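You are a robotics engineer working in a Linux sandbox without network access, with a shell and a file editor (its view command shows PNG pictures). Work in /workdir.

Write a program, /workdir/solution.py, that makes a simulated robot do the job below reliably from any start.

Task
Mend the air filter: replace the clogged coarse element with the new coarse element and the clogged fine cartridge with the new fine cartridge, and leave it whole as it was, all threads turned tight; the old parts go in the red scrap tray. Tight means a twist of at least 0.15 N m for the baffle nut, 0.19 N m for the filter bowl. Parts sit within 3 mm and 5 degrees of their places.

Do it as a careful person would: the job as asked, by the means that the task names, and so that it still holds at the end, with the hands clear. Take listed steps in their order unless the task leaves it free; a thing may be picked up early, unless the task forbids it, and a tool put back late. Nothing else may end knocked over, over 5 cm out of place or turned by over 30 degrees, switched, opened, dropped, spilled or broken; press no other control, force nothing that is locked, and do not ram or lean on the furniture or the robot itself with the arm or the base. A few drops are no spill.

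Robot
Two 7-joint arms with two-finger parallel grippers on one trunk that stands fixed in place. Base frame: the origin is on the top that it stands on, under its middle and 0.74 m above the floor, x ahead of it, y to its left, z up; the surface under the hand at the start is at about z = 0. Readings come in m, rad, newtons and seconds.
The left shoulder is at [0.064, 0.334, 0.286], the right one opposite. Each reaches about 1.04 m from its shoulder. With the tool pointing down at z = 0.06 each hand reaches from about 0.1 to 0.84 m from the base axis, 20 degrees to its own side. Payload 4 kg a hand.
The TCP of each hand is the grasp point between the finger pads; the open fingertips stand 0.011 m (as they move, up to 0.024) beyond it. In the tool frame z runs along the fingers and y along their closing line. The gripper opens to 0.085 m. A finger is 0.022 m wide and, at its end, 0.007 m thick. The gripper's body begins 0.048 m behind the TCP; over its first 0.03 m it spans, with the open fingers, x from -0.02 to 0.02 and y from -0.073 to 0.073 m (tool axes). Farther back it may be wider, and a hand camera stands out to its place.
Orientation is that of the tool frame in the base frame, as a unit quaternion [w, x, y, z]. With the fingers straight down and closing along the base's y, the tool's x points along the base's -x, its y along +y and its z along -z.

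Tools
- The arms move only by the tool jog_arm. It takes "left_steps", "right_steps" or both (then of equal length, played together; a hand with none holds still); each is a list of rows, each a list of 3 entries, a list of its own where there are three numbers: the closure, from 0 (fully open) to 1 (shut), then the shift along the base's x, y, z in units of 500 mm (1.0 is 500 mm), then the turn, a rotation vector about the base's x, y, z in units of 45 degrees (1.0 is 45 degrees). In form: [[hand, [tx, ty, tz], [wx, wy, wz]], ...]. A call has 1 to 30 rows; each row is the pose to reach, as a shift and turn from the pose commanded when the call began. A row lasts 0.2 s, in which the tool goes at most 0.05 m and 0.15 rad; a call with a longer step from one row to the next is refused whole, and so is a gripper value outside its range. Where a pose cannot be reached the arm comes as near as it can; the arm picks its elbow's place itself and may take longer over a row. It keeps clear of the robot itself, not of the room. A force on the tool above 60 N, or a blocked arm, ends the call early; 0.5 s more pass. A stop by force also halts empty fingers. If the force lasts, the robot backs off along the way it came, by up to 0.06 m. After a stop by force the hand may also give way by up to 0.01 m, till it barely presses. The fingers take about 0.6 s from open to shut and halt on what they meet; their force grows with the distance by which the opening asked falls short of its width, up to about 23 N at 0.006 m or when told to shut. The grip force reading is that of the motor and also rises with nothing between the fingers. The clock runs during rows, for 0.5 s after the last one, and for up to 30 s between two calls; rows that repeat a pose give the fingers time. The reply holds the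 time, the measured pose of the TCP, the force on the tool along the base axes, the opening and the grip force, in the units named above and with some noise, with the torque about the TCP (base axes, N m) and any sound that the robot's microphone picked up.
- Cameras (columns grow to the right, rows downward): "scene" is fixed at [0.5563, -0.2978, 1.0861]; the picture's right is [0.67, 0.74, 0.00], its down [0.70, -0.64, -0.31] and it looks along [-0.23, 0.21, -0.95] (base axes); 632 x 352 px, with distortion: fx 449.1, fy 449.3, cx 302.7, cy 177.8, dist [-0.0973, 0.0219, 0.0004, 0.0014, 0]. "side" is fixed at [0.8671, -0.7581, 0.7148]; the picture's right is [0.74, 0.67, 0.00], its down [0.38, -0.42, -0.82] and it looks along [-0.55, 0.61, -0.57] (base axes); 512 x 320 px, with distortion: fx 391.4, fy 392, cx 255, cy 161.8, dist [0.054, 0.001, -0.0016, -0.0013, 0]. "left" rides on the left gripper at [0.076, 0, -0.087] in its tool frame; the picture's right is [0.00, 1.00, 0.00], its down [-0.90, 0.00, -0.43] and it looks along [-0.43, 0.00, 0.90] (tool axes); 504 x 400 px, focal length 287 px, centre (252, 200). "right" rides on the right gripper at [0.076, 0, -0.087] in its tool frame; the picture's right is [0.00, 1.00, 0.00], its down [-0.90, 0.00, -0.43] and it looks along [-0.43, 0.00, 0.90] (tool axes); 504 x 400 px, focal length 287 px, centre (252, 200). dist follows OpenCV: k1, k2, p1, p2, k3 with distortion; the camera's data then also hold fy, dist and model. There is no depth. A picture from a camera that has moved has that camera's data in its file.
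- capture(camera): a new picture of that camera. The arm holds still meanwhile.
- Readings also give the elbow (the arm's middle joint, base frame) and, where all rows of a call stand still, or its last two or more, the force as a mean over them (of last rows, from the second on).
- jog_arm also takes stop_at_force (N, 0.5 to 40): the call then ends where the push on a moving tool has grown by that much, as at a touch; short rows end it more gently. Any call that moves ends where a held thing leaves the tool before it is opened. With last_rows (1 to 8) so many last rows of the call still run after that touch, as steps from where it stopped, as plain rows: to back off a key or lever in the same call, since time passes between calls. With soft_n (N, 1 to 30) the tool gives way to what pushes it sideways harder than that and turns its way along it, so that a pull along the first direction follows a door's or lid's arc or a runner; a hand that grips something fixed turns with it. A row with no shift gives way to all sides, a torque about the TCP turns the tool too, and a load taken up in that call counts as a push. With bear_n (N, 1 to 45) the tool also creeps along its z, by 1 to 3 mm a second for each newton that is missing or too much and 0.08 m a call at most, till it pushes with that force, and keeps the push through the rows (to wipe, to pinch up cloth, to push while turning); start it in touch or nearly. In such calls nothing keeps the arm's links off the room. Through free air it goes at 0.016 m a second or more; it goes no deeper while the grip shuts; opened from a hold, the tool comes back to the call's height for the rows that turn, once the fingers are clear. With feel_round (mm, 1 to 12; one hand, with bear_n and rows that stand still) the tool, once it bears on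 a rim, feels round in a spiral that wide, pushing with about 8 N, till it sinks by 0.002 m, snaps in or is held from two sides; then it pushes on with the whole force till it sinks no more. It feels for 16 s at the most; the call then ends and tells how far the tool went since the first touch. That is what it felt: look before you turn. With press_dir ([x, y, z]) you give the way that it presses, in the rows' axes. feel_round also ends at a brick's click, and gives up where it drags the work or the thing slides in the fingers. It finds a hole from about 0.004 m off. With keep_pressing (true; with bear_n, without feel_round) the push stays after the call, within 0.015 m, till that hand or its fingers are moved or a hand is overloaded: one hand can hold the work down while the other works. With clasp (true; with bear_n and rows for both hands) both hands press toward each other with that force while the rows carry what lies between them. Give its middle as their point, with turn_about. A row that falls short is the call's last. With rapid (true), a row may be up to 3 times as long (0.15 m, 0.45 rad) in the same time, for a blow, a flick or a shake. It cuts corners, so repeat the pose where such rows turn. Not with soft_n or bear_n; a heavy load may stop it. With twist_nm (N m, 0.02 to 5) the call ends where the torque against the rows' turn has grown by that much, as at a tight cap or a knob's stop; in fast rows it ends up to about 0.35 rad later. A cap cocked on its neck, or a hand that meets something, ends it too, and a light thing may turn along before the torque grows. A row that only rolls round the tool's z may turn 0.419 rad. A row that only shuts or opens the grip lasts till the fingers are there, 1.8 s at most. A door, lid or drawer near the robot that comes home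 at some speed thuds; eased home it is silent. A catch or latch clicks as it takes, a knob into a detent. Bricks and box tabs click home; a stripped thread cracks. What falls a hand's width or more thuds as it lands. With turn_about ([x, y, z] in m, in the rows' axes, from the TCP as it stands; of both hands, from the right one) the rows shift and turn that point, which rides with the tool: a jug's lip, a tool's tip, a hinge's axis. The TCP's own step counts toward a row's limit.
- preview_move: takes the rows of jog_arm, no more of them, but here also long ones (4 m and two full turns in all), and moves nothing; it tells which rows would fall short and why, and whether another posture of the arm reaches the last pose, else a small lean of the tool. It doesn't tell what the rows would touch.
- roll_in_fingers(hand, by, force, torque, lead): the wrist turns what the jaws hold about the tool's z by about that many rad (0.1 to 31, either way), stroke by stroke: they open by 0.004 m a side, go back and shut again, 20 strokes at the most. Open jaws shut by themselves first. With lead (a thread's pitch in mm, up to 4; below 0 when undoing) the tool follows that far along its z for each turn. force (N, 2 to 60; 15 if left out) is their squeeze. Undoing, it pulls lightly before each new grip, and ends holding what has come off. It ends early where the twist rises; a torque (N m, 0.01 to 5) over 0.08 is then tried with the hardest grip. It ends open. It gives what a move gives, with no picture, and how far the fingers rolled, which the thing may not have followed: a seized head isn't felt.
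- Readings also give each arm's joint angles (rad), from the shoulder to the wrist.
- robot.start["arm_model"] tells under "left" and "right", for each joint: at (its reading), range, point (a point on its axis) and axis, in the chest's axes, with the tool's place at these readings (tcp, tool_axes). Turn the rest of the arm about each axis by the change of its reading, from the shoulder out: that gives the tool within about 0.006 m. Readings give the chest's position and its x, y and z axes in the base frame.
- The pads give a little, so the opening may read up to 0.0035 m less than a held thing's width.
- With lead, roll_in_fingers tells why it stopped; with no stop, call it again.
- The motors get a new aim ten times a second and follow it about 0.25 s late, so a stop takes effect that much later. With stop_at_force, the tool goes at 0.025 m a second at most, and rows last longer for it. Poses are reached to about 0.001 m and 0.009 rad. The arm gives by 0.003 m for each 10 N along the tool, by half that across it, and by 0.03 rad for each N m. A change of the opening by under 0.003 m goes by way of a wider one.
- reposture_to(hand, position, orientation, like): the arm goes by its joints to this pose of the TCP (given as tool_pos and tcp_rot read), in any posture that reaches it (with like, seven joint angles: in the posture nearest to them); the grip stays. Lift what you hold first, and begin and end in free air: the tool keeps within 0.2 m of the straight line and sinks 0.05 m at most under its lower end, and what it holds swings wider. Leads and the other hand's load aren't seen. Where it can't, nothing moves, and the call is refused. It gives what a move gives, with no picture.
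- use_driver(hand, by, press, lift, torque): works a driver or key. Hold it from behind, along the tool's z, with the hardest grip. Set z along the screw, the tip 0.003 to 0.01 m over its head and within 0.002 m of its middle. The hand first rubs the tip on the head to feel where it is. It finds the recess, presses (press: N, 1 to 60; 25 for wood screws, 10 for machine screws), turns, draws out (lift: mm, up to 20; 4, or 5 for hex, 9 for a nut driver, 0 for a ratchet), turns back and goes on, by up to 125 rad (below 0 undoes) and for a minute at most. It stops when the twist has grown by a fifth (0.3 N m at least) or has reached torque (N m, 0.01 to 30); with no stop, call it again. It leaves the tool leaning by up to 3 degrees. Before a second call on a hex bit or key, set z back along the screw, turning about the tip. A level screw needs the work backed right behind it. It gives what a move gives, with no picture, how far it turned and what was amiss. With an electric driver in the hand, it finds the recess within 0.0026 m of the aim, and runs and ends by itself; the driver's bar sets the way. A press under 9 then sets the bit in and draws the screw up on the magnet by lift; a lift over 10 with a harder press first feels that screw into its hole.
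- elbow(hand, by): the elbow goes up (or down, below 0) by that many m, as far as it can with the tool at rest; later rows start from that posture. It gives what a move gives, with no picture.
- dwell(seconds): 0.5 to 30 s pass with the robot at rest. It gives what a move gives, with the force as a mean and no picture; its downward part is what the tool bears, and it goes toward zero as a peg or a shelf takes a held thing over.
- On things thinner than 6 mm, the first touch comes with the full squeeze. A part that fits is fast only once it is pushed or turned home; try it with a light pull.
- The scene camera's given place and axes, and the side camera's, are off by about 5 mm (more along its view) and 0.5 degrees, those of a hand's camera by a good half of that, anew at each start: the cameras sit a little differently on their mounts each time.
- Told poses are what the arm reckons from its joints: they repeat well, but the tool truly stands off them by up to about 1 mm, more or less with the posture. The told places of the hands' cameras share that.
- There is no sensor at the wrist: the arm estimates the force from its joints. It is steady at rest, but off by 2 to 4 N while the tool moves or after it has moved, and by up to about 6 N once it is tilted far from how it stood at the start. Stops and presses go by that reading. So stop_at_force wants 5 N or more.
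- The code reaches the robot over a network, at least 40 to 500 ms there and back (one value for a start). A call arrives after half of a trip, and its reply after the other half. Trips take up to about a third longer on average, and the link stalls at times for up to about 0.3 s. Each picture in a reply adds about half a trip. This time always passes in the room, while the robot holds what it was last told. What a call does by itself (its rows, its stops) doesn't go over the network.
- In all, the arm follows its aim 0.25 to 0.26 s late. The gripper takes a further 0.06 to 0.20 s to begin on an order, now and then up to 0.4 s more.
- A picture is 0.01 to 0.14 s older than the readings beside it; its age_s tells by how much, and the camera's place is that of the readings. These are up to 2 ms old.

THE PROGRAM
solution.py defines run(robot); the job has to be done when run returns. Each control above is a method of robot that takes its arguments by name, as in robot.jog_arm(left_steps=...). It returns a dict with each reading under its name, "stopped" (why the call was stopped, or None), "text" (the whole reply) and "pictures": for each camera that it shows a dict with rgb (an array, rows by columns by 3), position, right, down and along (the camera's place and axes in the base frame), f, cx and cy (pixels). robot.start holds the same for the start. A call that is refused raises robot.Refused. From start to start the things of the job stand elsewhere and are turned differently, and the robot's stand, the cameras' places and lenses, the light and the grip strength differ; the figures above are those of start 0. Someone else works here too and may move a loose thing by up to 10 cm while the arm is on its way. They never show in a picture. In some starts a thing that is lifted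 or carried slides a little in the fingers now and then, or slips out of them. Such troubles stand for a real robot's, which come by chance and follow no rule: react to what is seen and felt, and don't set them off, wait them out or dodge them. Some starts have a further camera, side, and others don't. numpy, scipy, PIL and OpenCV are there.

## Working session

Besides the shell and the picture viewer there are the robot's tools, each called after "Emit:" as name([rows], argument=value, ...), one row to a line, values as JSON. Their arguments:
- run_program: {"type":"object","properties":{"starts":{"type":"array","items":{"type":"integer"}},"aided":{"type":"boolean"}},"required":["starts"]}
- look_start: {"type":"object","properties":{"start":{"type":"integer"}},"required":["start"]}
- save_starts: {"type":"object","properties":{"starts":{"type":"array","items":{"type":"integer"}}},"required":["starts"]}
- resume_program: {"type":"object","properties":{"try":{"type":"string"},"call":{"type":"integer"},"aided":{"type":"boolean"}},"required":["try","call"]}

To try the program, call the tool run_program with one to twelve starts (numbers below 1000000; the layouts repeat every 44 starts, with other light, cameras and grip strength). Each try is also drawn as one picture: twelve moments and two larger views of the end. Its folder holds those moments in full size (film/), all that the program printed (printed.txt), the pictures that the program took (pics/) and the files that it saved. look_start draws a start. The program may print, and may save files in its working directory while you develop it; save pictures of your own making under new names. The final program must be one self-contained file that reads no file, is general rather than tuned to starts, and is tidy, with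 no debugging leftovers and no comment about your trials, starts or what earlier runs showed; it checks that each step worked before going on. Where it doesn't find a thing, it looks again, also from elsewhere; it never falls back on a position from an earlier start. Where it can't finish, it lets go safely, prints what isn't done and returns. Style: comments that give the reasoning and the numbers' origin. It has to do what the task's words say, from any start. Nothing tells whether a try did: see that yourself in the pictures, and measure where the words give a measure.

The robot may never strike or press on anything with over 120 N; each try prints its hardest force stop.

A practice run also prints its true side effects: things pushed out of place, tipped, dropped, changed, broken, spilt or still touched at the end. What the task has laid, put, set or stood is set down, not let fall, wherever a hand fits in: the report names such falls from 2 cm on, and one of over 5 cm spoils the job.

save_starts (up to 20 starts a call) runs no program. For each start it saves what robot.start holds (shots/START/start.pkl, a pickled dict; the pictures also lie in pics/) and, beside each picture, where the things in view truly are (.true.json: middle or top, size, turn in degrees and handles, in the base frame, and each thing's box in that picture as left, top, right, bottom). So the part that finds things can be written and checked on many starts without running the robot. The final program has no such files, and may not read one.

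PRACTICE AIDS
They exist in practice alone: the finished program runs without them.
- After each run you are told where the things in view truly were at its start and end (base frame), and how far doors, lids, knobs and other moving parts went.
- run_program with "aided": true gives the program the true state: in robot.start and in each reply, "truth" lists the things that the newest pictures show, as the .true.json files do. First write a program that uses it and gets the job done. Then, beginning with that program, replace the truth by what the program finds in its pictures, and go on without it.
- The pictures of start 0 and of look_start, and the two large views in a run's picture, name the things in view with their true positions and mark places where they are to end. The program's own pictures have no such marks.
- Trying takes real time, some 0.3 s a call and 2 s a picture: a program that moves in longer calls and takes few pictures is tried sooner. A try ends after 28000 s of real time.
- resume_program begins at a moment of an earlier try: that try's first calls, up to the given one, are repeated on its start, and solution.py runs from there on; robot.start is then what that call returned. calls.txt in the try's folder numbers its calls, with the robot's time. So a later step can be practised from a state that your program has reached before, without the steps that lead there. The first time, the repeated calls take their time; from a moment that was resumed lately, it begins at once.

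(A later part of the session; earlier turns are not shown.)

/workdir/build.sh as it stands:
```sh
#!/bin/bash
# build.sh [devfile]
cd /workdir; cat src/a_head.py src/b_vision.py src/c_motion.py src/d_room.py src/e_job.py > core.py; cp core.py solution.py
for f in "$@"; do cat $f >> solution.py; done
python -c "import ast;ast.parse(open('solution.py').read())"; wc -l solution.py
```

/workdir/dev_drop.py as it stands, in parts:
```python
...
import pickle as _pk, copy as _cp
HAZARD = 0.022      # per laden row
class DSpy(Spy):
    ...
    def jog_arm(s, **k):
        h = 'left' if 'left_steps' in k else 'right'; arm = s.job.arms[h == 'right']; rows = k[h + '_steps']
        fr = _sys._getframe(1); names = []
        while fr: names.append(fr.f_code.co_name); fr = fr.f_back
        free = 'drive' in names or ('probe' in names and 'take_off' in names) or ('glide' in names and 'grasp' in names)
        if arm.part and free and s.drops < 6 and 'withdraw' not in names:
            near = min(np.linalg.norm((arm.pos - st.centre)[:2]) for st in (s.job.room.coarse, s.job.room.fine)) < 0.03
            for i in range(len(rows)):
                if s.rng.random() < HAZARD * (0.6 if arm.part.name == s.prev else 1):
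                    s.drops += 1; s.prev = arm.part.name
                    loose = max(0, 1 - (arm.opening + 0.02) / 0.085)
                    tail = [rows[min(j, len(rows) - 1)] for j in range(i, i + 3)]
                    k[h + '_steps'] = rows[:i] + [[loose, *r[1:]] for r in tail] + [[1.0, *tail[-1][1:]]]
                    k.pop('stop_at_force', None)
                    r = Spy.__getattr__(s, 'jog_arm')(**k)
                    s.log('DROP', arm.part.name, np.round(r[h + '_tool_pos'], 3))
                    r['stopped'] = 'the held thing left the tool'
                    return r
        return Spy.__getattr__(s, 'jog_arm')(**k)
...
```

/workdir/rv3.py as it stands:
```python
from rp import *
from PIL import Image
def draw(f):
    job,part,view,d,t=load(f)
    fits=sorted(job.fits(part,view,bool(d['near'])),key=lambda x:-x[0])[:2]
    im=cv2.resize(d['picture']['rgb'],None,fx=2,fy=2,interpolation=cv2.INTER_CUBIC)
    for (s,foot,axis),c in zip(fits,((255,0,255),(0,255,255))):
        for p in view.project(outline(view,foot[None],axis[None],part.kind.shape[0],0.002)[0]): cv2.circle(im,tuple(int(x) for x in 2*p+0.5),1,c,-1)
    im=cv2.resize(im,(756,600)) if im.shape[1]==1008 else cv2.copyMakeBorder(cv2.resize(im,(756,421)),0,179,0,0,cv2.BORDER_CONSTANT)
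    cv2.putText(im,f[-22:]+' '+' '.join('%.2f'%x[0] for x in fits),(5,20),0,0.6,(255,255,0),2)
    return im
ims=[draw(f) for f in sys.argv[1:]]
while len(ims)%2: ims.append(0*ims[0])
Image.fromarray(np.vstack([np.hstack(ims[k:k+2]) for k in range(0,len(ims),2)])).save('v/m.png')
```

View /workdir/runs/051_start2219/film.png

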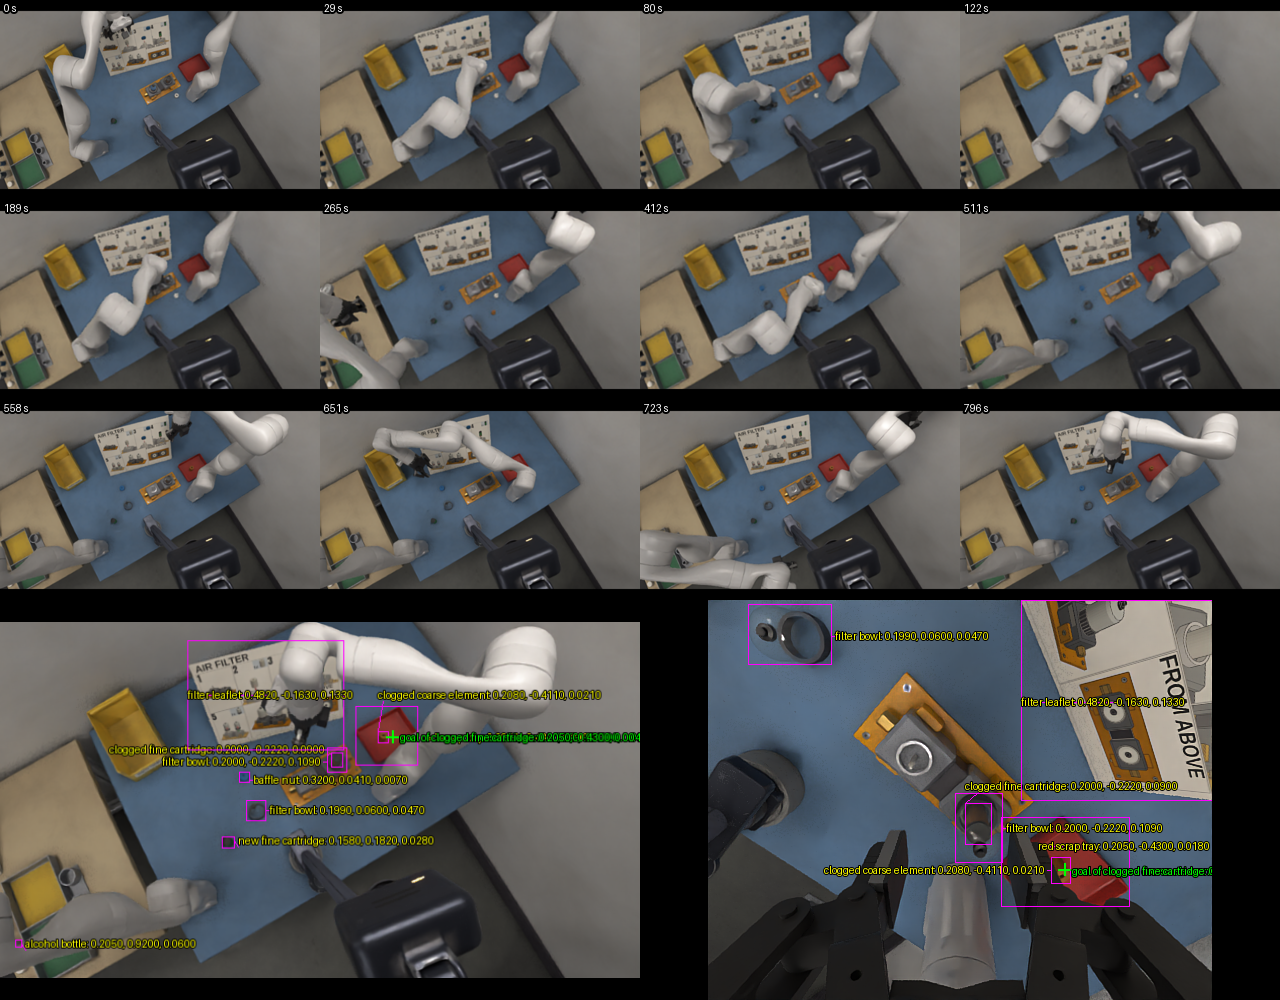

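```bash
cd /workdir && sed -n 174,186p runs/051_start2219/log.txt | cut -c1-200; sed -n 1,260p src/c_motion.py
```

```text
152  391.3 reposture<drive<go<travel l:repo p(0.0992 -0.2291 0.1342) y-1.05 tl0.298 o0.0476 F(-1 2 0) T0.10 q3 -0.05 q7 2.37 dq 0.57 0.60 dt 2.5 off 0.05
153  392.1 jog_arm<glide<drive<go l p(0.0998 -0.2298 0.1361) y-1.05 tl0.298 o0.0476 F(-1 2 0) T0.07 q3 -0.06 q7 2.37 n1
154  392.1 capture<look<look_around<fetch capture {'camera': 'left'}
   SPOT new element left [ 0.102 -0.23   0.017] [0. 0. 1.] true ([0.102, -0.23, 0.017], 0) err [-0. -0.  0.]
155  393.7 jog_arm<drive<go<travel l p(0.0994 -0.2261 0.1360) y-1.05 tl0.301 o0.0476 F(-3 0 -1) T0.04 q3 -0.06 q7 2.37 n1
156  398.1 jog_arm<feel_to<descend<grasp l p(0.0995 -0.2254 0.0393) y-1.05 tl0.298 o0.0476 F(-2 0 -1) T-0.03 q3 0.00 q7 2.26 n3
157  399.4 jog_arm<shut<grasp<fetch l p(0.0995 -0.2256 0.0392) y-1.05 tl0.298 o0.0252 F(-2 1 -1) T-0.04 q3 0.00 q7 2.26 n1
158  400.6 jog_arm<glide<grasp<fetch l p(0.0995 -0.2252 0.0997) y-1.05 tl0.299 o0.0252 F(-1 0 -1) T-0.08 q3 -0.04 q7 2.33 n3
159  405.6 jog_arm<drive<go<travel l p(0.0479 -0.1330 0.1200) y0.75 tl0.035 o0.0252 F(-1 0 -1) T0.10 q3 0.28 q7 1.01 n21
160  409.2 jog_arm<drive<go<travel l p(0.0417 -0.1416 0.1101) y2.10 tl0.166 o0.0000 F(-2 -1 0) T0.03 q3 0.53 q7 0.04 n21 STOP stopped in row 15 (left hand): the held thing left the tool; the comma
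SETBACK the new element slipped out of the fingers
RECOVER
161  411.9 recover<recover dwell {'seconds': 2}

# -------------------------------------------------------------------------------------- solids
# A solid is (middle, axes, half sizes, padding, whether its cross section is round).

def box(middle, half, axes, pad):
    return middle, axes, half, pad, False


def block(pose, middle, half, pad, tip=0.0):
    """A box that is given in the frame of a thing on the bench."""
    return box(placed(pose, middle)[0, 0], half, spin(pose[2]) @ rotation([tip, 0, 0]), pad)


def rod(one, other, radius):
    one, other = np.array(one, float), np.array(other, float)
    half = (0, 0, np.linalg.norm(other - one) / 2)
    return (one + other) / 2, frame_along(unit(other - one)), half, radius, False


def drum(foot, axis, radius, height, pad):
    return foot + axis * height / 2, frame_along(axis), (radius, radius, height / 2), pad, True


def gaps(solids, centres, radii):
    """Each ball's distance to the nearest solid; below zero inside of one."""
    middle, axes, half, pad, is_round = (np.array(item, np.float32) for item in zip(*solids))
    points = np.reshape(centres, (-1, 3)).astype(np.float32)
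    x, y, z = (np.abs(points @ axes[:, :, k].T - (middle * axes[:, :, k]).sum(axis=1))
               for k in range(3))
    is_round = is_round > 0
    x[:, is_round] = np.hypot(x[:, is_round], y[:, is_round])
    y[:, is_round] = 0
    x, y, z = x - half[:, 0], y - half[:, 1], z - half[:, 2]
    outside = np.sqrt(np.maximum(x, 0) ** 2 + np.maximum(y, 0) ** 2 + np.maximum(z, 0) ** 2)
    inside = np.minimum(np.maximum(np.maximum(x, y), z), 0)
    return (outside + inside - pad).min(axis=1).reshape(np.shape(centres)[:-1]) - radii


def part_balls(kind, foot, axis):
    """A held part as three rings of balls."""
    size = min(kind.radius / 3, kind.height / 2)
    angle, height = grid(headings(6), np.linspace(size, kind.height - size, 3)).T
    ring = kind.radius - size
    local = np.column_stack([ring * np.cos(angle), ring * np.sin(angle), height])
    return np.column_stack([local @ frame_along(axis).T + foot, np.full(len(local), size)])


TUCKED = np.array([-0.35, 0, 2.05, 0, 1.44])    # joints 2 to 6 of an arm that swings past the mast


def route(chain, start, goal, on_hand, clearance, laden):
    """Postures that lead from start to goal with room to spare, or None.

    This is a lazy road map in joint space: the cheapest way through a set of postures is tested leg
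    by leg, and legs that fail are struck out. A load is carried low, so that it cannot fall far.
    """
    ends = np.array([start, goal])
    end_balls = arm_balls(chain, ends, on_hand)[0]
    end_gaps = clearance(ends)

    def free(joints):
        # Two centimetres of room are wanted; less will do close to an end that has less itself.
        balls = arm_balls(chain, joints, on_hand)[0]
        away = np.linalg.norm(balls[:, None] - end_balls, axis=-1).max(axis=-1)
        return clearance(joints) > np.minimum(0.02, (end_gaps + 0.2 * away).min(axis=1)) - 0.003

    def leg_free(one, other):
        balls = arm_balls(chain, np.linspace(one, other, 5), on_hand)[0]
        length = np.linalg.norm(np.diff(balls, axis=0), axis=-1).sum(axis=0).max()
        return free(np.linspace(one, other, int(length / 0.02) + 3)).all()

    if end_gaps[1] < -0.003:
        return None
    if leg_free(start, goal):
        return [goal]
    pos, rot = chain.forward(ends)[:2]
    raised = [chain.inverse(pos + lift * UP, rot, ends)
              for lift in (0.03, 0.06, 0.09, 0.13, 0.18, 0.25)]
    chance = np.random.default_rng(0)
    nodes, verdicts = ends, {}
    for count in (0, 80, 300):
        wobble = chance.normal(size=(count, 7)) * [0.4, 0.3, 0, 0.35, 0, 0.15, 0.7]
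        wobble[:, 5] -= wobble[:, 1] + wobble[:, 3]     # keeps the tool about as upright as it was
        fresh = start + chance.random((count, 1)) * (goal - start)
        fresh[::2, 1:6] += np.sqrt(chance.random((count // 2, 1))) * (TUCKED - fresh[::2, 1:6])
        fresh = fresh + wobble if count else np.vstack(raised)
        fresh = fresh[chain.usable(fresh, 0.7)]
        nodes = np.vstack([nodes, fresh[free(fresh)]]) if len(fresh) else nodes
        tcp = chain.forward(nodes)[0]
        length = np.linalg.norm(tcp[:, None] - tcp, axis=-1)
        cost = (length * (1 + (4 * (tcp[:, None, 2] + tcp[:, 2]) if laden else 0))
                + 0.1 * np.linalg.norm(nodes[:, None] - nodes, axis=-1) + 0.01)
        for (one, other), verdict in verdicts.items():
            if not verdict:
                cost[one, other] = cost[other, one] = 0
        for _ in range(400):
            before = dijkstra(cost, indices=1, return_predecessors=True)[1]
            if before[0] < 0:
                break
            path = [0]
            while path[-1] != 1:
                path.append(before[path[-1]])
            for one, other in zip(path, path[1:]):
                if (one, other) not in verdicts:
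                    verdicts[one, other] = leg_free(nodes[one], nodes[other])
                if not verdicts[one, other]:
                    cost[one, other] = cost[other, one] = 0
                    break
            else:
                return list(nodes[path[1:]])
    return None


# ----------------------------------------------------------------------------------------- arm

class Slipped(Setback):
    """The fingers have lost what they held."""


class Arm:
    """One arm, moved to poses in the base frame."""

    def __init__(self, robot, side, readings):
        self.robot, self.side, self.readings = robot, side, readings
        self.chain = Chain(robot.start, side)
        self.column = [rod(*item) for item in column(self.chain)]
        self.closure = np.clip(1 - self.opening / FULL_OPENING, 0, 1)
        self.part = None            # what the fingers hold
        self.hold = None            # its foot and axis in the tool frame
        self.span = 0.0             # the opening at which they took it
        self.aim = self.pos, self.rot
        self.way_out = UP           # the direction in which the hand leaves where it is

    @property
    def pos(self):
        return np.array(self.readings[self.side + "_tool_pos"])

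    @property
    def rot(self):
        return Rotation.from_quat(np.roll(self.readings[self.side + "_tcp_rot"], -1)).as_matrix()

    @property
    def joints(self):
        return np.array(self.readings[self.side + "_joint angles"])

    @property
    def opening(self):
        return self.readings[self.side + "_opening"]

    @property
    def foot(self):
        """Where the foot of the held part is."""
        return self.pos + self.rot @ self.hold[0]

    @property
    def stride(self):
        """The length of a row. A load goes slowly, so that it would not roll far if it fell."""
        return 0.02 if self.part else 0.038

    @property
    def lost_load(self):
        return self.part is not None and self.opening < 0.6 * self.span

    def on_hand(self):
        """Balls on the hand as it is now, and on its load."""
        balls = hand_balls(self.opening)
        return np.vstack([balls, part_balls(self.part.kind, *self.hold)]) if self.part else balls

    def solids(self):
        """The moving links as they stand, for the other arm to keep clear of."""
        points = self.chain.forward(self.joints)[2][0]
        tip, knuckles, wrist = (self.pos - back * self.rot[:, 2] for back in (0.02, 0.13, 0.31))
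        return [rod(points[1], points[3], 0.075), rod(points[3], points[5], 0.07),
                rod(wrist, knuckles, 0.06),
                box(knuckles + 0.03 * self.rot[:, 0], (0.07, 0.05, 0.04), self.rot, 0.015),
                box(tip - 0.02 * self.rot[:, 2], (0.02, 0.075, 0.06), self.rot, 0.015)]

    def clearance(self, joints, on_hand, solids):
        """For each posture, the room left to the solids and the height above the bench."""
        centres, radii = arm_balls(self.chain, joints, on_hand)
        hand = slice(len(on_hand))
        # The arm picks its elbow's place itself, so the elbow needs more room than its size.
        radii[hand.stop:] += 0.005 * (7 - np.abs(np.arange(-6, 8)))
        own = gaps(self.column, centres[:, hand], radii[hand]).min(axis=1)
        return (np.minimum(gaps(solids, centres, radii).min(axis=1), own - 0.005),
                (centres[..., 2] - radii).min(axis=1))

    def call(self, tool, expected=None, **arguments):
        """Runs a tool that moves, and tells whether it ended at the expected kind of stop."""
        try:
            reply = getattr(self.robot, tool)(**arguments)
        except self.robot.Refused as refusal:
            raise Setback(f"{tool} was refused: {refusal}")
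        self.readings.update(reply)
        stopped = reply["stopped"]
        if stopped or tool != "jog_arm":
            self.aim = self.pos, self.rot
        if self.lost_load or (self.part and "left the tool" in (stopped or "")):
            raise Slipped(f"the {self.part.name} slipped out of the fingers")
        if stopped and not (expected and expected in stopped):
            raise Setback(stopped)
        return bool(stopped)

    def send(self, rows, expected=None, **options):
        """Plays rows of (closure, position, rotation). The robot wants them relative to its aim."""
        pos, rot = self.aim
        steps = [[float(closure), ((to_pos - pos) / 0.5).tolist(),
                  (rotation_vector(to_rot @ rot.T) / (np.pi / 4)).tolist()]
                 for closure, to_pos, to_rot in rows]
        self.closure, self.aim = rows[-1][0], rows[-1][1:]
        stopped = self.call("jog_arm", expected, **{self.side + "_steps": steps}, **options)
        if np.linalg.norm(self.pos - self.aim[0]) > 0.008 and "bear_n" not in options:
            # The robot gives up an aim that is out of reach, but keeps one that meets resistance.
            if np.linalg.norm(self.readings[self.side + "_contact_force"]) < 8:
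                self.aim = self.pos, self.rot
            raise Setback(f"the {self.side} hand fell short of {rows[-1][1].round(3)}")
        return stopped

    def follow(self, poses, **options):
        """Passes through poses, 21 to a call so that no call turns the tool near half round."""
        for first in range(0, len(poses), 21):
            if self.send([(self.closure, *pose) for pose in poses[first:first + 21]], **options):
                return True
        return False

    def line(self, pos, rot):
        """Poses on the straight way from the aim, at most a stride and 0.11 rad apart."""
        from_pos, from_rot = self.aim
        shift, turn = pos - from_pos, rotation_vector(rot @ from_rot.T)
        count = int(max(np.linalg.norm(shift) / self.stride, np.linalg.norm(turn) / 0.11)) + 1
        return [(from_pos + share * shift, rotation(share * turn) @ from_rot)
                for share in np.arange(1, count + 1) / count]

    def arrive(self):
        """After a move in free air: tells whether the pose is as good as it gets.

        Each move ends up to a millimetre off by chance, so only a larger miss counts in full.
        """
        pos, rot = self.aim
        shift, turn = self.pos - pos, rotation_vector(self.rot @ rot.T)
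        exact = np.abs(shift).max() < 0.0012 and np.linalg.norm(turn) < 0.016
        share = 0.3 if exact else 1.0
        self.aim = pos + share * shift, rotation(share * turn) @ rot
        return exact

    def glide(self, pos, rot=None):
        """Goes straight through free air, and makes up for what is missing."""
        rot = self.aim[1] if rot is None else rot
        for _ in range(2):
            self.follow(self.line(pos, rot))
            if self.arrive():
                break

    def feel_to(self, pos, force):
        """Goes slowly to a place. Tells whether a touch ended the move before that."""
        return self.follow(self.line(pos, self.aim[1]), stop_at_force=force,
                           expected="as much as was asked")

    def probe(self, height, force):
        return self.feel_to(at_height(self.aim[0], height), force)
```

```bash
cd /workdir && sed -e "s/if arm.part and free and s.drops < 6 and 'withdraw' not in names:/if arm.part and 'clogged' in arm.part.name and arm.part.name != s.prev and 'drive' in names:/" -e "s/^HAZARD = 0.022/HAZARD = 0.22/" dev_drop.py > dev_drop2.py && ./build.sh dev_log.py dev_drop2.py && diff dev_drop.py dev_drop2.py
```

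```text
2444 solution.py
5c5
< HAZARD = 0.022      # per laden row
---
> HAZARD = 0.22      # per laden row
16c16
<         if arm.part and free and s.drops < 6 and 'withdraw' not in names:
---
>         if arm.part and 'clogged' in arm.part.name and arm.part.name != s.prev and 'drive' in names:
```

Emit:
run_program(starts=[2244,2245,2246,2248,2250,2260,2262,2249], aided=true)

```text
start 2244: the program ran to its end; ended at 415 s after 173 calls; force stops 0; side effects: fl coarse old was dropped, not set down; picture: runs/052_start2244/film.png
truly, at the start (base frame, m): new coarse element middle [0.127, 0.036, 0.017], turned 44.0 degrees; new fine cartridge middle [0.232, -0.195, 0.028], turned -66.0 degrees; baffle nut middle [0.318, -0.1, 0.102], turned 0.0 degrees; filter bowl middle [0.318, -0.1, 0.109], turned 0.0 degrees; filter bowl middle [0.422, -0.1, 0.109], turned 0.0 degrees; clogged coarse element middle [0.318, -0.1, 0.079], turned 0.0 degrees; clogged fine cartridge middle [0.422, -0.1, 0.09], turned 0.0 degrees; red scrap tray top [0.63, -0.095, 0.004], turned 0.0 degrees; filter leaflet middle [0.405, 0.147, 0.133], turned -6.0 degrees
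truly, at the end (base frame, m): new coarse element middle [0.127, 0.036, 0.017], turned 44.0 degrees; new fine cartridge middle [0.232, -0.195, 0.028], turned -66.0 degrees; baffle nut middle [0.499, -0.28, 0.007], turned -58.0 degrees; filter bowl middle [0.36, -0.261, 0.047], turned -46.0 degrees; filter bowl middle [0.422, -0.1, 0.109], turned 0.0 degrees; clogged coarse element middle [0.428, -0.029, 0.013], turned -92.0 degrees; clogged fine cartridge middle [0.422, -0.1, 0.09], turned 0.0 degrees; red scrap tray top [0.63, -0.095, 0.004], turned 0.0 degrees; filter leaflet middle [0.405, 0.147, 0.133], turned -6.0 degrees
S [75] no hand can get at the clogged element; [88] no hand can get at the clogged element; [151] the clogged element is nowhere to be seen; [171] the right hand fell short of [ 0.257 -0.089  0.035]; [173] the right hand fell short of [ 0.256 -0.1    0.3  ]; Not done: put the clogged element in the tray; fit the new element; tighten the baffle nut; take off the fine filter's bowl; put the clogged cartridge in the tray; fit the new cartridge; tighten the fine filter's bowl; tighten the coarse filter's bowl.
t 414 calls 173 drops 1

start 2245: the program ran to its end; ended at 478 s after 183 calls; force stops 0; side effects: fl coarse old was dropped, not set down; picture: runs/052_start2245/film.png
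truly, at the start (base frame, m): new coarse element middle [0.09, 0.148, 0.017], turned -34.0 degrees; new fine cartridge middle [0.107, 0.258, 0.028], turned 112.0 degrees; baffle nut middle [0.2, -0.018, 0.102], turned -90.0 degrees; filter bowl middle [0.2, -0.018, 0.109], turned -90.0 degrees; filter bowl middle [0.2, -0.122, 0.109], turned -90.0 degrees; clogged coarse element middle [0.2, -0.018, 0.079], turned -90.0 degrees; clogged fine cartridge middle [0.2, -0.122, 0.09], turned -90.0 degrees; red scrap tray top [0.205, -0.33, 0.004], turned -90.0 degrees; filter leaflet middle [0.488, -0.097, 0.133], turned -87.0 degrees; red scrap tray middle [0.205, -0.33, 0.018], turned -90.0 degrees
truly, at the end (base frame, m): new coarse element middle [0.09, 0.148, 0.017], turned -34.0 degrees; new fine cartridge middle [0.107, 0.258, 0.028], turned 112.0 degrees; baffle nut middle [0.04, -0.16, 0.007], turned -134.0 degrees; filter bowl middle [0.34, 0.22, 0.047], turned -13.0 degrees; filter bowl middle [0.2, -0.122, 0.109], turned -90.0 degrees; clogged coarse element middle [0.2, -0.018, 0.079], turned -80.0 degrees; clogged fine cartridge middle [0.2, -0.122, 0.09], turned -90.0 degrees; red scrap tray top [0.205, -0.33, 0.004], turned -90.0 degrees; red scrap tray middle [0.205, -0.33, 0.018], turned -90.0 degrees; filter leaflet middle [0.488, -0.097, 0.133], turned -87.0 degrees
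S [140] the clogged element is nowhere to be seen; [160] something is under the left hand at [ 0.171 -0.196  0.042]; [172] something is under the left hand at [ 0.154 -0.18   0.05 ]; [180] the fingers shut to 0.000 m, not on the clogged element; Not done: put the clogged element in the tray; fit the new element; tighten the baffle nut; take off the fine filter's bowl; put the clogged cartridge in the tray; fit the new cartridge; tighten the fine filter's bowl; tighten the coarse filter's bowl.
t 478 calls 183 drops 1

start 2246: the program ran to its end; ended at 902 s after 325 calls; force stops 0; side effects: none; picture: runs/052_start2246/film.png
truly, at the start (base frame, m): new coarse element middle [0.3, 0.085, 0.017], turned -27.0 degrees; new fine cartridge middle [0.148, 0.262, 0.028], turned -126.0 degrees; baffle nut middle [0.2, 0.082, 0.102], turned -90.0 degrees; filter bowl middle [0.2, 0.082, 0.109], turned -90.0 degrees; filter bowl middle [0.2, -0.022, 0.109], turned -90.0 degrees; clogged coarse element middle [0.2, 0.082, 0.079], turned -90.0 degrees; clogged fine cartridge middle [0.2, -0.022, 0.09], turned -90.0 degrees; red scrap tray top [0.205, -0.23, 0.004], turned -90.0 degrees; filter leaflet middle [0.512, -0.007, 0.133], turned -83.0 degrees; red scrap tray middle [0.205, -0.23, 0.018], turned -90.0 degrees
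truly, at the end (base frame, m): new coarse element middle [0.201, 0.083, 0.079], turned -18.0 degrees; new fine cartridge middle [0.2, -0.021, 0.09], turned -140.0 degrees; baffle nut middle [0.2, 0.082, 0.102], turned -129.0 degrees; filter bowl middle [0.2, 0.082, 0.109], turned -93.0 degrees; filter bowl middle [0.2, -0.022, 0.109], turned 23.0 degrees; clogged coarse element middle [0.203, -0.199, 0.017], turned -90.0 degrees; clogged fine cartridge middle [0.234, -0.246, 0.032], turned 169.0 degrees; red scrap tray top [0.205, -0.23, 0.004], turned -90.0 degrees; filter leaflet middle [0.512, -0.007, 0.133], turned -83.0 degrees; red scrap tray middle [0.205, -0.23, 0.018], turned -90.0 degrees
S [73] the fingers shut to 0.006 m, not on the clogged element; [222] the fingers shut to 0.000 m, not on the new cartridge; Both inserts are replaced, all threads are tight, the old parts are scrapped.
t 902 calls 325 drops 1

start 2248: the program ran to its end; ended at 527 s after 196 calls; force stops 0; side effects: none; picture: runs/052_start2248/film.png
truly, at the start (base frame, m): new coarse element middle [0.103, 0.139, 0.017], turned 14.0 degrees; new fine cartridge middle [0.203, 0.284, 0.028], turned -131.0 degrees; baffle nut middle [0.2, 0.132, 0.102], turned -90.0 degrees; filter bowl middle [0.2, 0.132, 0.109], turned -90.0 degrees; filter bowl middle [0.2, 0.028, 0.109], turned -90.0 degrees; clogged coarse element middle [0.2, 0.132, 0.079], turned -90.0 degrees; clogged fine cartridge middle [0.2, 0.028, 0.09], turned -90.0 degrees; red scrap tray top [0.205, -0.18, 0.004], turned -90.0 degrees; filter leaflet middle [0.5, 0.216, 0.133], turned -94.0 degrees
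truly, at the end (base frame, m): new coarse element middle [0.103, 0.139, 0.017], turned 14.0 degrees; new fine cartridge middle [0.203, 0.284, 0.028], turned -131.0 degrees; filter bowl middle [0.38, -0.1, 0.047], turned -77.0 degrees; filter bowl middle [0.2, 0.028, 0.109], turned -90.0 degrees; clogged coarse element middle [0.2, 0.131, 0.079], turned -91.0 degrees; clogged fine cartridge middle [0.2, 0.028, 0.09], turned -90.0 degrees; red scrap tray top [0.205, -0.18, 0.004], turned -90.0 degrees; red scrap tray middle [0.205, -0.18, 0.018], turned -90.0 degrees
S [145] the clogged element is nowhere to be seen; [167] the fingers shut to 0.000 m, not on the clogged element; [182] something is under the left hand at [ 0.15  -0.041  0.053]; [193] the fingers shut to 0.000 m, not on the clogged element; Not done: put the clogged element in the tray; fit the new element; tighten the baffle nut; take off the fine filter's bowl; put the clogged cartridge in the tray; fit the new cartridge; tighten the fine filter's bowl; tighten the coarse filter's bowl.
t 527 calls 196 drops 1

start 2250: the program ran to its end; ended at 825 s after 303 calls; force stops 0; side effects: none; picture: runs/052_start2250/film.png
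truly, at the start (base frame, m): new coarse element middle [0.196, 0.358, 0.017], turned 126.0 degrees; new fine cartridge middle [0.166, 0.246, 0.028], turned 106.0 degrees; baffle nut middle [0.15, 0.132, 0.102], turned -90.0 degrees; filter bowl middle [0.15, 0.132, 0.109], turned -90.0 degrees; filter bowl middle [0.15, 0.028, 0.109], turned -90.0 degrees; clogged coarse element middle [0.15, 0.132, 0.079], turned -90.0 degrees; clogged fine cartridge middle [0.15, 0.028, 0.09], turned -90.0 degrees; red scrap tray top [0.155, -0.18, 0.004], turned -90.0 degrees; filter leaflet middle [0.456, 0.124, 0.133], turned -82.0 degrees; red scrap tray middle [0.155, -0.18, 0.018], turned -90.0 degrees
truly, at the end (base frame, m): new coarse element middle [0.149, 0.132, 0.079], turned -165.0 degrees; new fine cartridge middle [0.15, 0.028, 0.09], turned 107.0 degrees; baffle nut middle [0.15, 0.132, 0.102], turned -150.0 degrees; filter bowl middle [0.15, 0.132, 0.109], turned 2.0 degrees; filter bowl middle [0.15, 0.028, 0.109], turned 83.0 degrees; clogged coarse element middle [0.157, -0.184, 0.017], turned -113.0 degrees; clogged fine cartridge middle [0.172, -0.15, 0.032], turned -145.0 degrees; red scrap tray top [0.155, -0.182, 0.004], turned -91.0 degrees; filter leaflet middle [0.456, 0.124, 0.133], turned -82.0 degrees; red scrap tray middle [0.155, -0.182, 0.018], turned -91.0 degrees
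S Both inserts are replaced, all threads are tight, the old parts are scrapped.
t 825 calls 303 drops 1

start 2260: the program ran to its end; ended at 1025 s after 359 calls; force stops 0; side effects: none; picture: runs/052_start2260/film.png
truly, at the start (base frame, m): new coarse element middle [0.259, -0.229, 0.017], turned 135.0 degrees; new fine cartridge middle [0.262, -0.388, 0.028], turned -74.0 degrees; baffle nut middle [0.15, -0.232, 0.102], turned 90.0 degrees; filter bowl middle [0.15, -0.232, 0.109], turned 90.0 degrees; filter bowl middle [0.15, -0.128, 0.109], turned 90.0 degrees; clogged coarse element middle [0.15, -0.232, 0.079], turned 90.0 degrees; clogged fine cartridge middle [0.15, -0.128, 0.09], turned 90.0 degrees; red scrap tray top [0.145, 0.08, 0.004], turned 90.0 degrees
truly, at the end (base frame, m): new coarse element middle [0.15, -0.232, 0.079], turned 102.0 degrees; new fine cartridge middle [0.15, -0.128, 0.09], turned -94.0 degrees; baffle nut middle [0.15, -0.232, 0.102], turned 178.0 degrees; filter bowl middle [0.15, -0.232, 0.109], turned -120.0 degrees; filter bowl middle [0.15, -0.128, 0.109], turned -166.0 degrees; clogged coarse element middle [0.165, 0.062, 0.021], turned 90.0 degrees; clogged fine cartridge middle [0.124, 0.104, 0.018], turned -137.0 degrees; red scrap tray top [0.145, 0.082, 0.004], turned 90.0 degrees; filter leaflet middle [-0.13, -0.298, 0.133], turned 83.0 degrees; parts bin middle [-0.25, -0.64, 0.063], turned 93.0 degrees; red scrap tray middle [0.145, 0.082, 0.018], turned 90.0 degrees
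S S Both inserts are replaced, all threads are tight, the old parts are scrapped.
t 1025 calls 359 drops 1

start 2262: the program ran to its end; ended at 1028 s after 422 calls; force stops 0; side effects: none; picture: runs/052_start2262/film.png
truly, at the start (base frame, m): new coarse element middle [0.379, -0.149, 0.017], turned 79.0 degrees; new fine cartridge middle [0.104, 0.184, 0.028], turned -83.0 degrees; baffle nut middle [0.2, -0.118, 0.102], turned -90.0 degrees; filter bowl middle [0.2, -0.118, 0.109], turned -90.0 degrees; filter bowl middle [0.2, -0.222, 0.109], turned -90.0 degrees; clogged coarse element middle [0.2, -0.118, 0.079], turned -90.0 degrees; clogged fine cartridge middle [0.2, -0.222, 0.09], turned -90.0 degrees; red scrap tray top [0.205, -0.43, 0.004], turned -90.0 degrees; filter leaflet middle [0.524, -0.088, 0.133], turned -95.0 degrees; red scrap tray middle [0.205, -0.43, 0.018], turned -90.0 degrees
truly, at the end (base frame, m): new coarse element middle [0.201, -0.118, 0.079], turned 79.0 degrees; new fine cartridge middle [0.2, -0.222, 0.09], turned -119.0 degrees; baffle nut middle [0.2, -0.118, 0.102], turned 28.0 degrees; filter bowl middle [0.2, -0.118, 0.109], turned -12.0 degrees; filter bowl middle [0.2, -0.222, 0.109], turned 54.0 degrees; clogged coarse element middle [0.202, -0.438, 0.017], turned -89.0 degrees; clogged fine cartridge middle [0.188, -0.394, 0.018], turned -158.0 degrees; red scrap tray top [0.205, -0.431, 0.004], turned -90.0 degrees; filter leaflet middle [0.524, -0.088, 0.133], turned -95.0 degrees; red scrap tray middle [0.205, -0.431, 0.018], turned -90.0 degrees
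S [78] the fingers shut to 0.006 m, not on the clogged element; S [233] something is under the clogged cartridge; [262] the scrap tray has gone; [342] the fingers shut to 0.000 m, not on the new cartridge; Both inserts are replaced, all threads are tight, the old parts are scrapped.
t 1028 calls 422 drops 2

start 2249: the program ran to its end; ended at 442 s after 194 calls; force stops 0; side effects: fl coarse old was dropped, not set down; picture: runs/052_start2249/film.png
truly, at the start (base frame, m): new coarse element middle [0.1, -0.225, 0.017], turned -110.0 degrees; new fine cartridge middle [0.318, 0.043, 0.028], turned 80.0 degrees; baffle nut middle [0.318, -0.1, 0.102], turned 0.0 degrees; filter bowl middle [0.318, -0.1, 0.109], turned 0.0 degrees; filter bowl middle [0.422, -0.1, 0.109], turned 0.0 degrees; clogged coarse element middle [0.318, -0.1, 0.079], turned 0.0 degrees; clogged fine cartridge middle [0.422, -0.1, 0.09], turned 0.0 degrees; red scrap tray top [0.63, -0.095, 0.004], turned 0.0 degrees; filter leaflet middle [0.37, 0.248, 0.133], turned 13.0 degrees
truly, at the end (base frame, m): new coarse element middle [0.1, -0.225, 0.017], turned -110.0 degrees; new fine cartridge middle [0.478, 0.059, 0.028], turned 58.0 degrees; baffle nut middle [0.499, -0.28, 0.007], turned -77.0 degrees; filter bowl middle [0.36, -0.26, 0.047], turned -44.0 degrees; filter bowl middle [0.422, -0.1, 0.109], turned 0.0 degrees; clogged coarse element middle [0.364, -0.119, 0.073], turned 96.0 degrees; clogged fine cartridge middle [0.422, -0.1, 0.09], turned 0.0 degrees; red scrap tray top [0.63, -0.095, 0.004], turned 0.0 degrees; red scrap tray middle [0.63, -0.095, 0.018], turned 0.0 degrees; filter leaflet middle [0.37, 0.248, 0.133], turned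 13.0 degrees
S [76] the fingers shut to 0.006 m, not on the clogged element; [159] the clogged element is nowhere to be seen; [178] no hand can get at the clogged element; [191] the fingers shut to 0.000 m, not on the clogged element; Not done: put the clogged element in the tray; fit the new element; tighten the baffle nut; take off the fine filter's bowl; put the clogged cartridge in the tray; fit the new cartridge; tighten the fine filter's bowl; tighten the coarse filter's bowl.
t 442 calls 194 drops 1
```

```bash
cd /workdir && for s in 2244 2245 2249; do echo == $s; grep -E "SETBACK|DROP|SPOT cl" runs/052_start$s/log.txt | cut -c1-150 | awk '!/False False/ || NR<6' | head -24; done; echo; grep -E "SETBACK|DROP|SPOT cl" runs/052_start2262/log.txt | cut -c1-150; python rv3.py runs/052_start2244/spot_00[12].pkl runs/052_start2245/spot_001.pkl runs/052_start2249/spot_00[1].pkl
```

```text
== 2244
DROP clogged element [ 0.399 -0.078  0.24 ]
SETBACK the clogged element slipped out of the fingers
   SPOT clogged element right [ 0.431 -0.026  0.013] [ 0.99 -0.13  0.  ] true ([0.428, -0.029, 0.013], 90) err [3. 3. 0.]
   SPOT clogged element right [ 0.43  -0.027  0.013] [ 1.   -0.03  0.  ] true ([0.428, -0.029, 0.013], 90) err [2. 2. 0.]
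SETBACK no hand can get at the clogged element
   SPOT clogged element left [ 0.427 -0.029  0.013] [ 1.   -0.09  0.  ] true ([0.428, -0.029, 0.013], 90) err [-1. -0.  0.]
   SPOT clogged element left [ 0.429 -0.03   0.013] [ 1.   -0.04  0.  ] true ([0.428, -0.029, 0.013], 90) err [ 1. -1.  0.]
SETBACK no hand can get at the clogged element
SETBACK the left arm has no free way to [-0.19  0.23  0.3 ]
SETBACK the clogged element is nowhere to be seen
   SPOT clogged element left [ 0.26  -0.067  0.018] [-0.01  1.    0.  ] true ([0.428, -0.029, 0.013], 90) err [-168.  -38.    5.]
   SPOT clogged element left [ 0.263 -0.082  0.018] [1.   0.01 0.  ] true ([0.428, -0.029, 0.013], 90) err [-165.  -53.    5.]
   SPOT clogged element right [ 0.262 -0.089  0.018] [-1.    0.03  0.  ] true ([0.428, -0.029, 0.013], 90) err [-166.  -60.    5.]
SETBACK the right hand fell short of [ 0.257 -0.089  0.035]
SETBACK the right hand fell short of [ 0.257 -0.089  0.035]
SETBACK the right hand fell short of [ 0.256 -0.1    0.3  ]
== 2245
DROP clogged element [ 0.205 -0.046  0.251]
SETBACK the clogged element slipped out of the fingers
   SPOT clogged element left False False true ([0.2, -0.018, 0.079], 0) err False
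   SPOT clogged element scene False False true ([0.2, -0.018, 0.079], 0) err False
   SPOT clogged element side False False true ([0.2, -0.018, 0.079], 0) err False
   SPOT clogged element left [ 0.13  -0.076  0.013] [-0.65  0.76  0.  ] true ([0.2, -0.018, 0.079], 0) err [-70. -58. -66.]
SETBACK the clogged element is nowhere to be seen
   SPOT clogged element right [ 0.177 -0.19   0.018] [-0.98  0.18  0.  ] true ([0.2, -0.018, 0.079], 0) err [ -23. -172.  -61.]
   SPOT clogged element right [ 0.175 -0.183  0.018] [ 1.   -0.06  0.  ] true ([0.2, -0.018, 0.079], 0) err [ -25. -165.  -61.]
   SPOT clogged element left [ 0.166 -0.186  0.018] [-0.9   0.43  0.  ] true ([0.2, -0.018, 0.079], 0) err [ -34. -168.  -61.]
SETBACK something is under the left hand at [ 0.171 -0.196  0.042]
   SPOT clogged element left [ 0.155 -0.18   0.018] [0.01 1.   0.  ] true ([0.2, -0.018, 0.079], 0) err [ -45. -162.  -61.]
SETBACK something is under the left hand at [ 0.154 -0.18   0.05 ]
   SPOT clogged element left [ 0.166 -0.19   0.018] [0.93 0.38 0.  ] true ([0.2, -0.018, 0.079], 0) err [ -34. -172.  -61.]
SETBACK the fingers shut to 0.000 m, not on the clogged element
== 2249
DROP clogged element [ 0.32  -0.1    0.244]
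SETBACK the clogged element slipped out of the fingers
SETBACK the fingers shut to 0.006 m, not on the clogged element
   SPOT clogged element right False False true ([0.364, -0.119, 0.073], 115) err False
   SPOT clogged element scene False False true ([0.364, -0.119, 0.073], 115) err False
SETBACK the clogged element is nowhere to be seen
   SPOT clogged element right [ 0.243 -0.066  0.013] [0.22 0.98 0.  ] true ([0.364, -0.119, 0.073], 115) err [-121.   53.  -60.]
   SPOT clogged element right [ 0.261 -0.073  0.013] [ 1.   -0.02  0.  ] true ([0.364, -0.119, 0.073], 115) err [-103.   46.  -60.]
   SPOT clogged element right [ 0.264 -0.068  0.018] [-0.04  1.    0.  ] true ([0.364, -0.119, 0.073], 115) err [-100.   51.  -55.]
SETBACK no hand can get at the clogged element
   SPOT clogged element right [ 0.483 -0.057  0.013] [-0.01 -1.    0.  ] true ([0.364, -0.119, 0.073], 115) err [119.  62. -60.]
   SPOT clogged element right [ 0.485 -0.059  0.018] [0.12 0.99 0.  ] true ([0.364, -0.119, 0.073], 115) err [121.  60. -55.]
   SPOT clogged element right [ 0.476 -0.119  0.018] [1.   0.03 0.  ] true ([0.364, -0.119, 0.073], 115) err [112.   0. -55.]
   SPOT clogged element right [ 0.482 -0.137  0.018] [-1.    0.01  0.  ] true ([0.364, -0.119, 0.073], 115) err [118. -18. -55.]
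SETBACK the fingers shut to 0.000 m, not on the clogged element

DROP clogged element [ 0.2   -0.119  0.286]
SETBACK the clogged element slipped out of the fingers
SETBACK the fingers shut to 0.006 m, not on the clogged element
   SPOT clogged element left False False true ([0.548, -0.394, 0.013], 90) err False
   SPOT clogged element scene [ 0.547 -0.398  0.013] [-0.56 -0.83  0.  ] true ([0.548, -0.394, 0.013], 90) err [-1. -4.  0.]
   SPOT clogged element right [ 0.554 -0.395  0.013] [0.13 0.99 0.  ] true ([0.548, -0.394, 0.013], 90) err [ 6. -1.  0.]
   SPOT clogged element right [ 0.548 -0.399  0.013] [0.12 0.99 0.  ] true ([0.548, -0.394, 0.013], 90) err [ 0. -5.  0.]
   SPOT clogged element right [ 0.204 -0.427  0.017] [1.   0.01 0.  ] true ([0.202, -0.428, 0.017], 90) err [2. 1. 0.]
DROP clogged cartridge [ 0.206 -0.298  0.143]
SETBACK the clogged cartridge slipped out of the fingers
   SPOT clogged cartridge left [ 0.192 -0.325  0.014] [-1.   -0.02  0.  ] true ([0.186, -0.325, 0.014], 90) err [6. 0. 0.]
   SPOT clogged cartridge left [ 0.191 -0.327  0.014] [-0.99  0.11  0.  ] true ([0.186, -0.325, 0.014], 90) err [ 5. -2.  0.]
   SPOT clogged cartridge left [ 0.189 -0.329  0.014] [ 0.99 -0.13  0.  ] true ([0.186, -0.325, 0.014], 90) err [ 3. -4.  0.]
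SETBACK something is under the clogged cartridge
SETBACK the left hand fell short of [ 0.24  -0.366  0.158]
   SPOT clogged cartridge left [0.32  0.041 0.014] [-0.01  1.    0.  ] true ([0.323, 0.04, 0.014], 90) err [-3.  1.  0.]
SETBACK the scrap tray has gone
   SPOT clogged cartridge right [0.319 0.045 0.014] [-0. -1.  0.] true ([0.32, 0.04, 0.014], 89) err [-1.  5.  0.]
   SPOT clogged cartridge right [ 0.19  -0.394  0.018] [ 0.38 -0.93  0.  ] true ([0.188, -0.394, 0.018], 89) err [ 2. -0.  0.]
SETBACK the fingers shut to 0.000 m, not on the new cartridge
```

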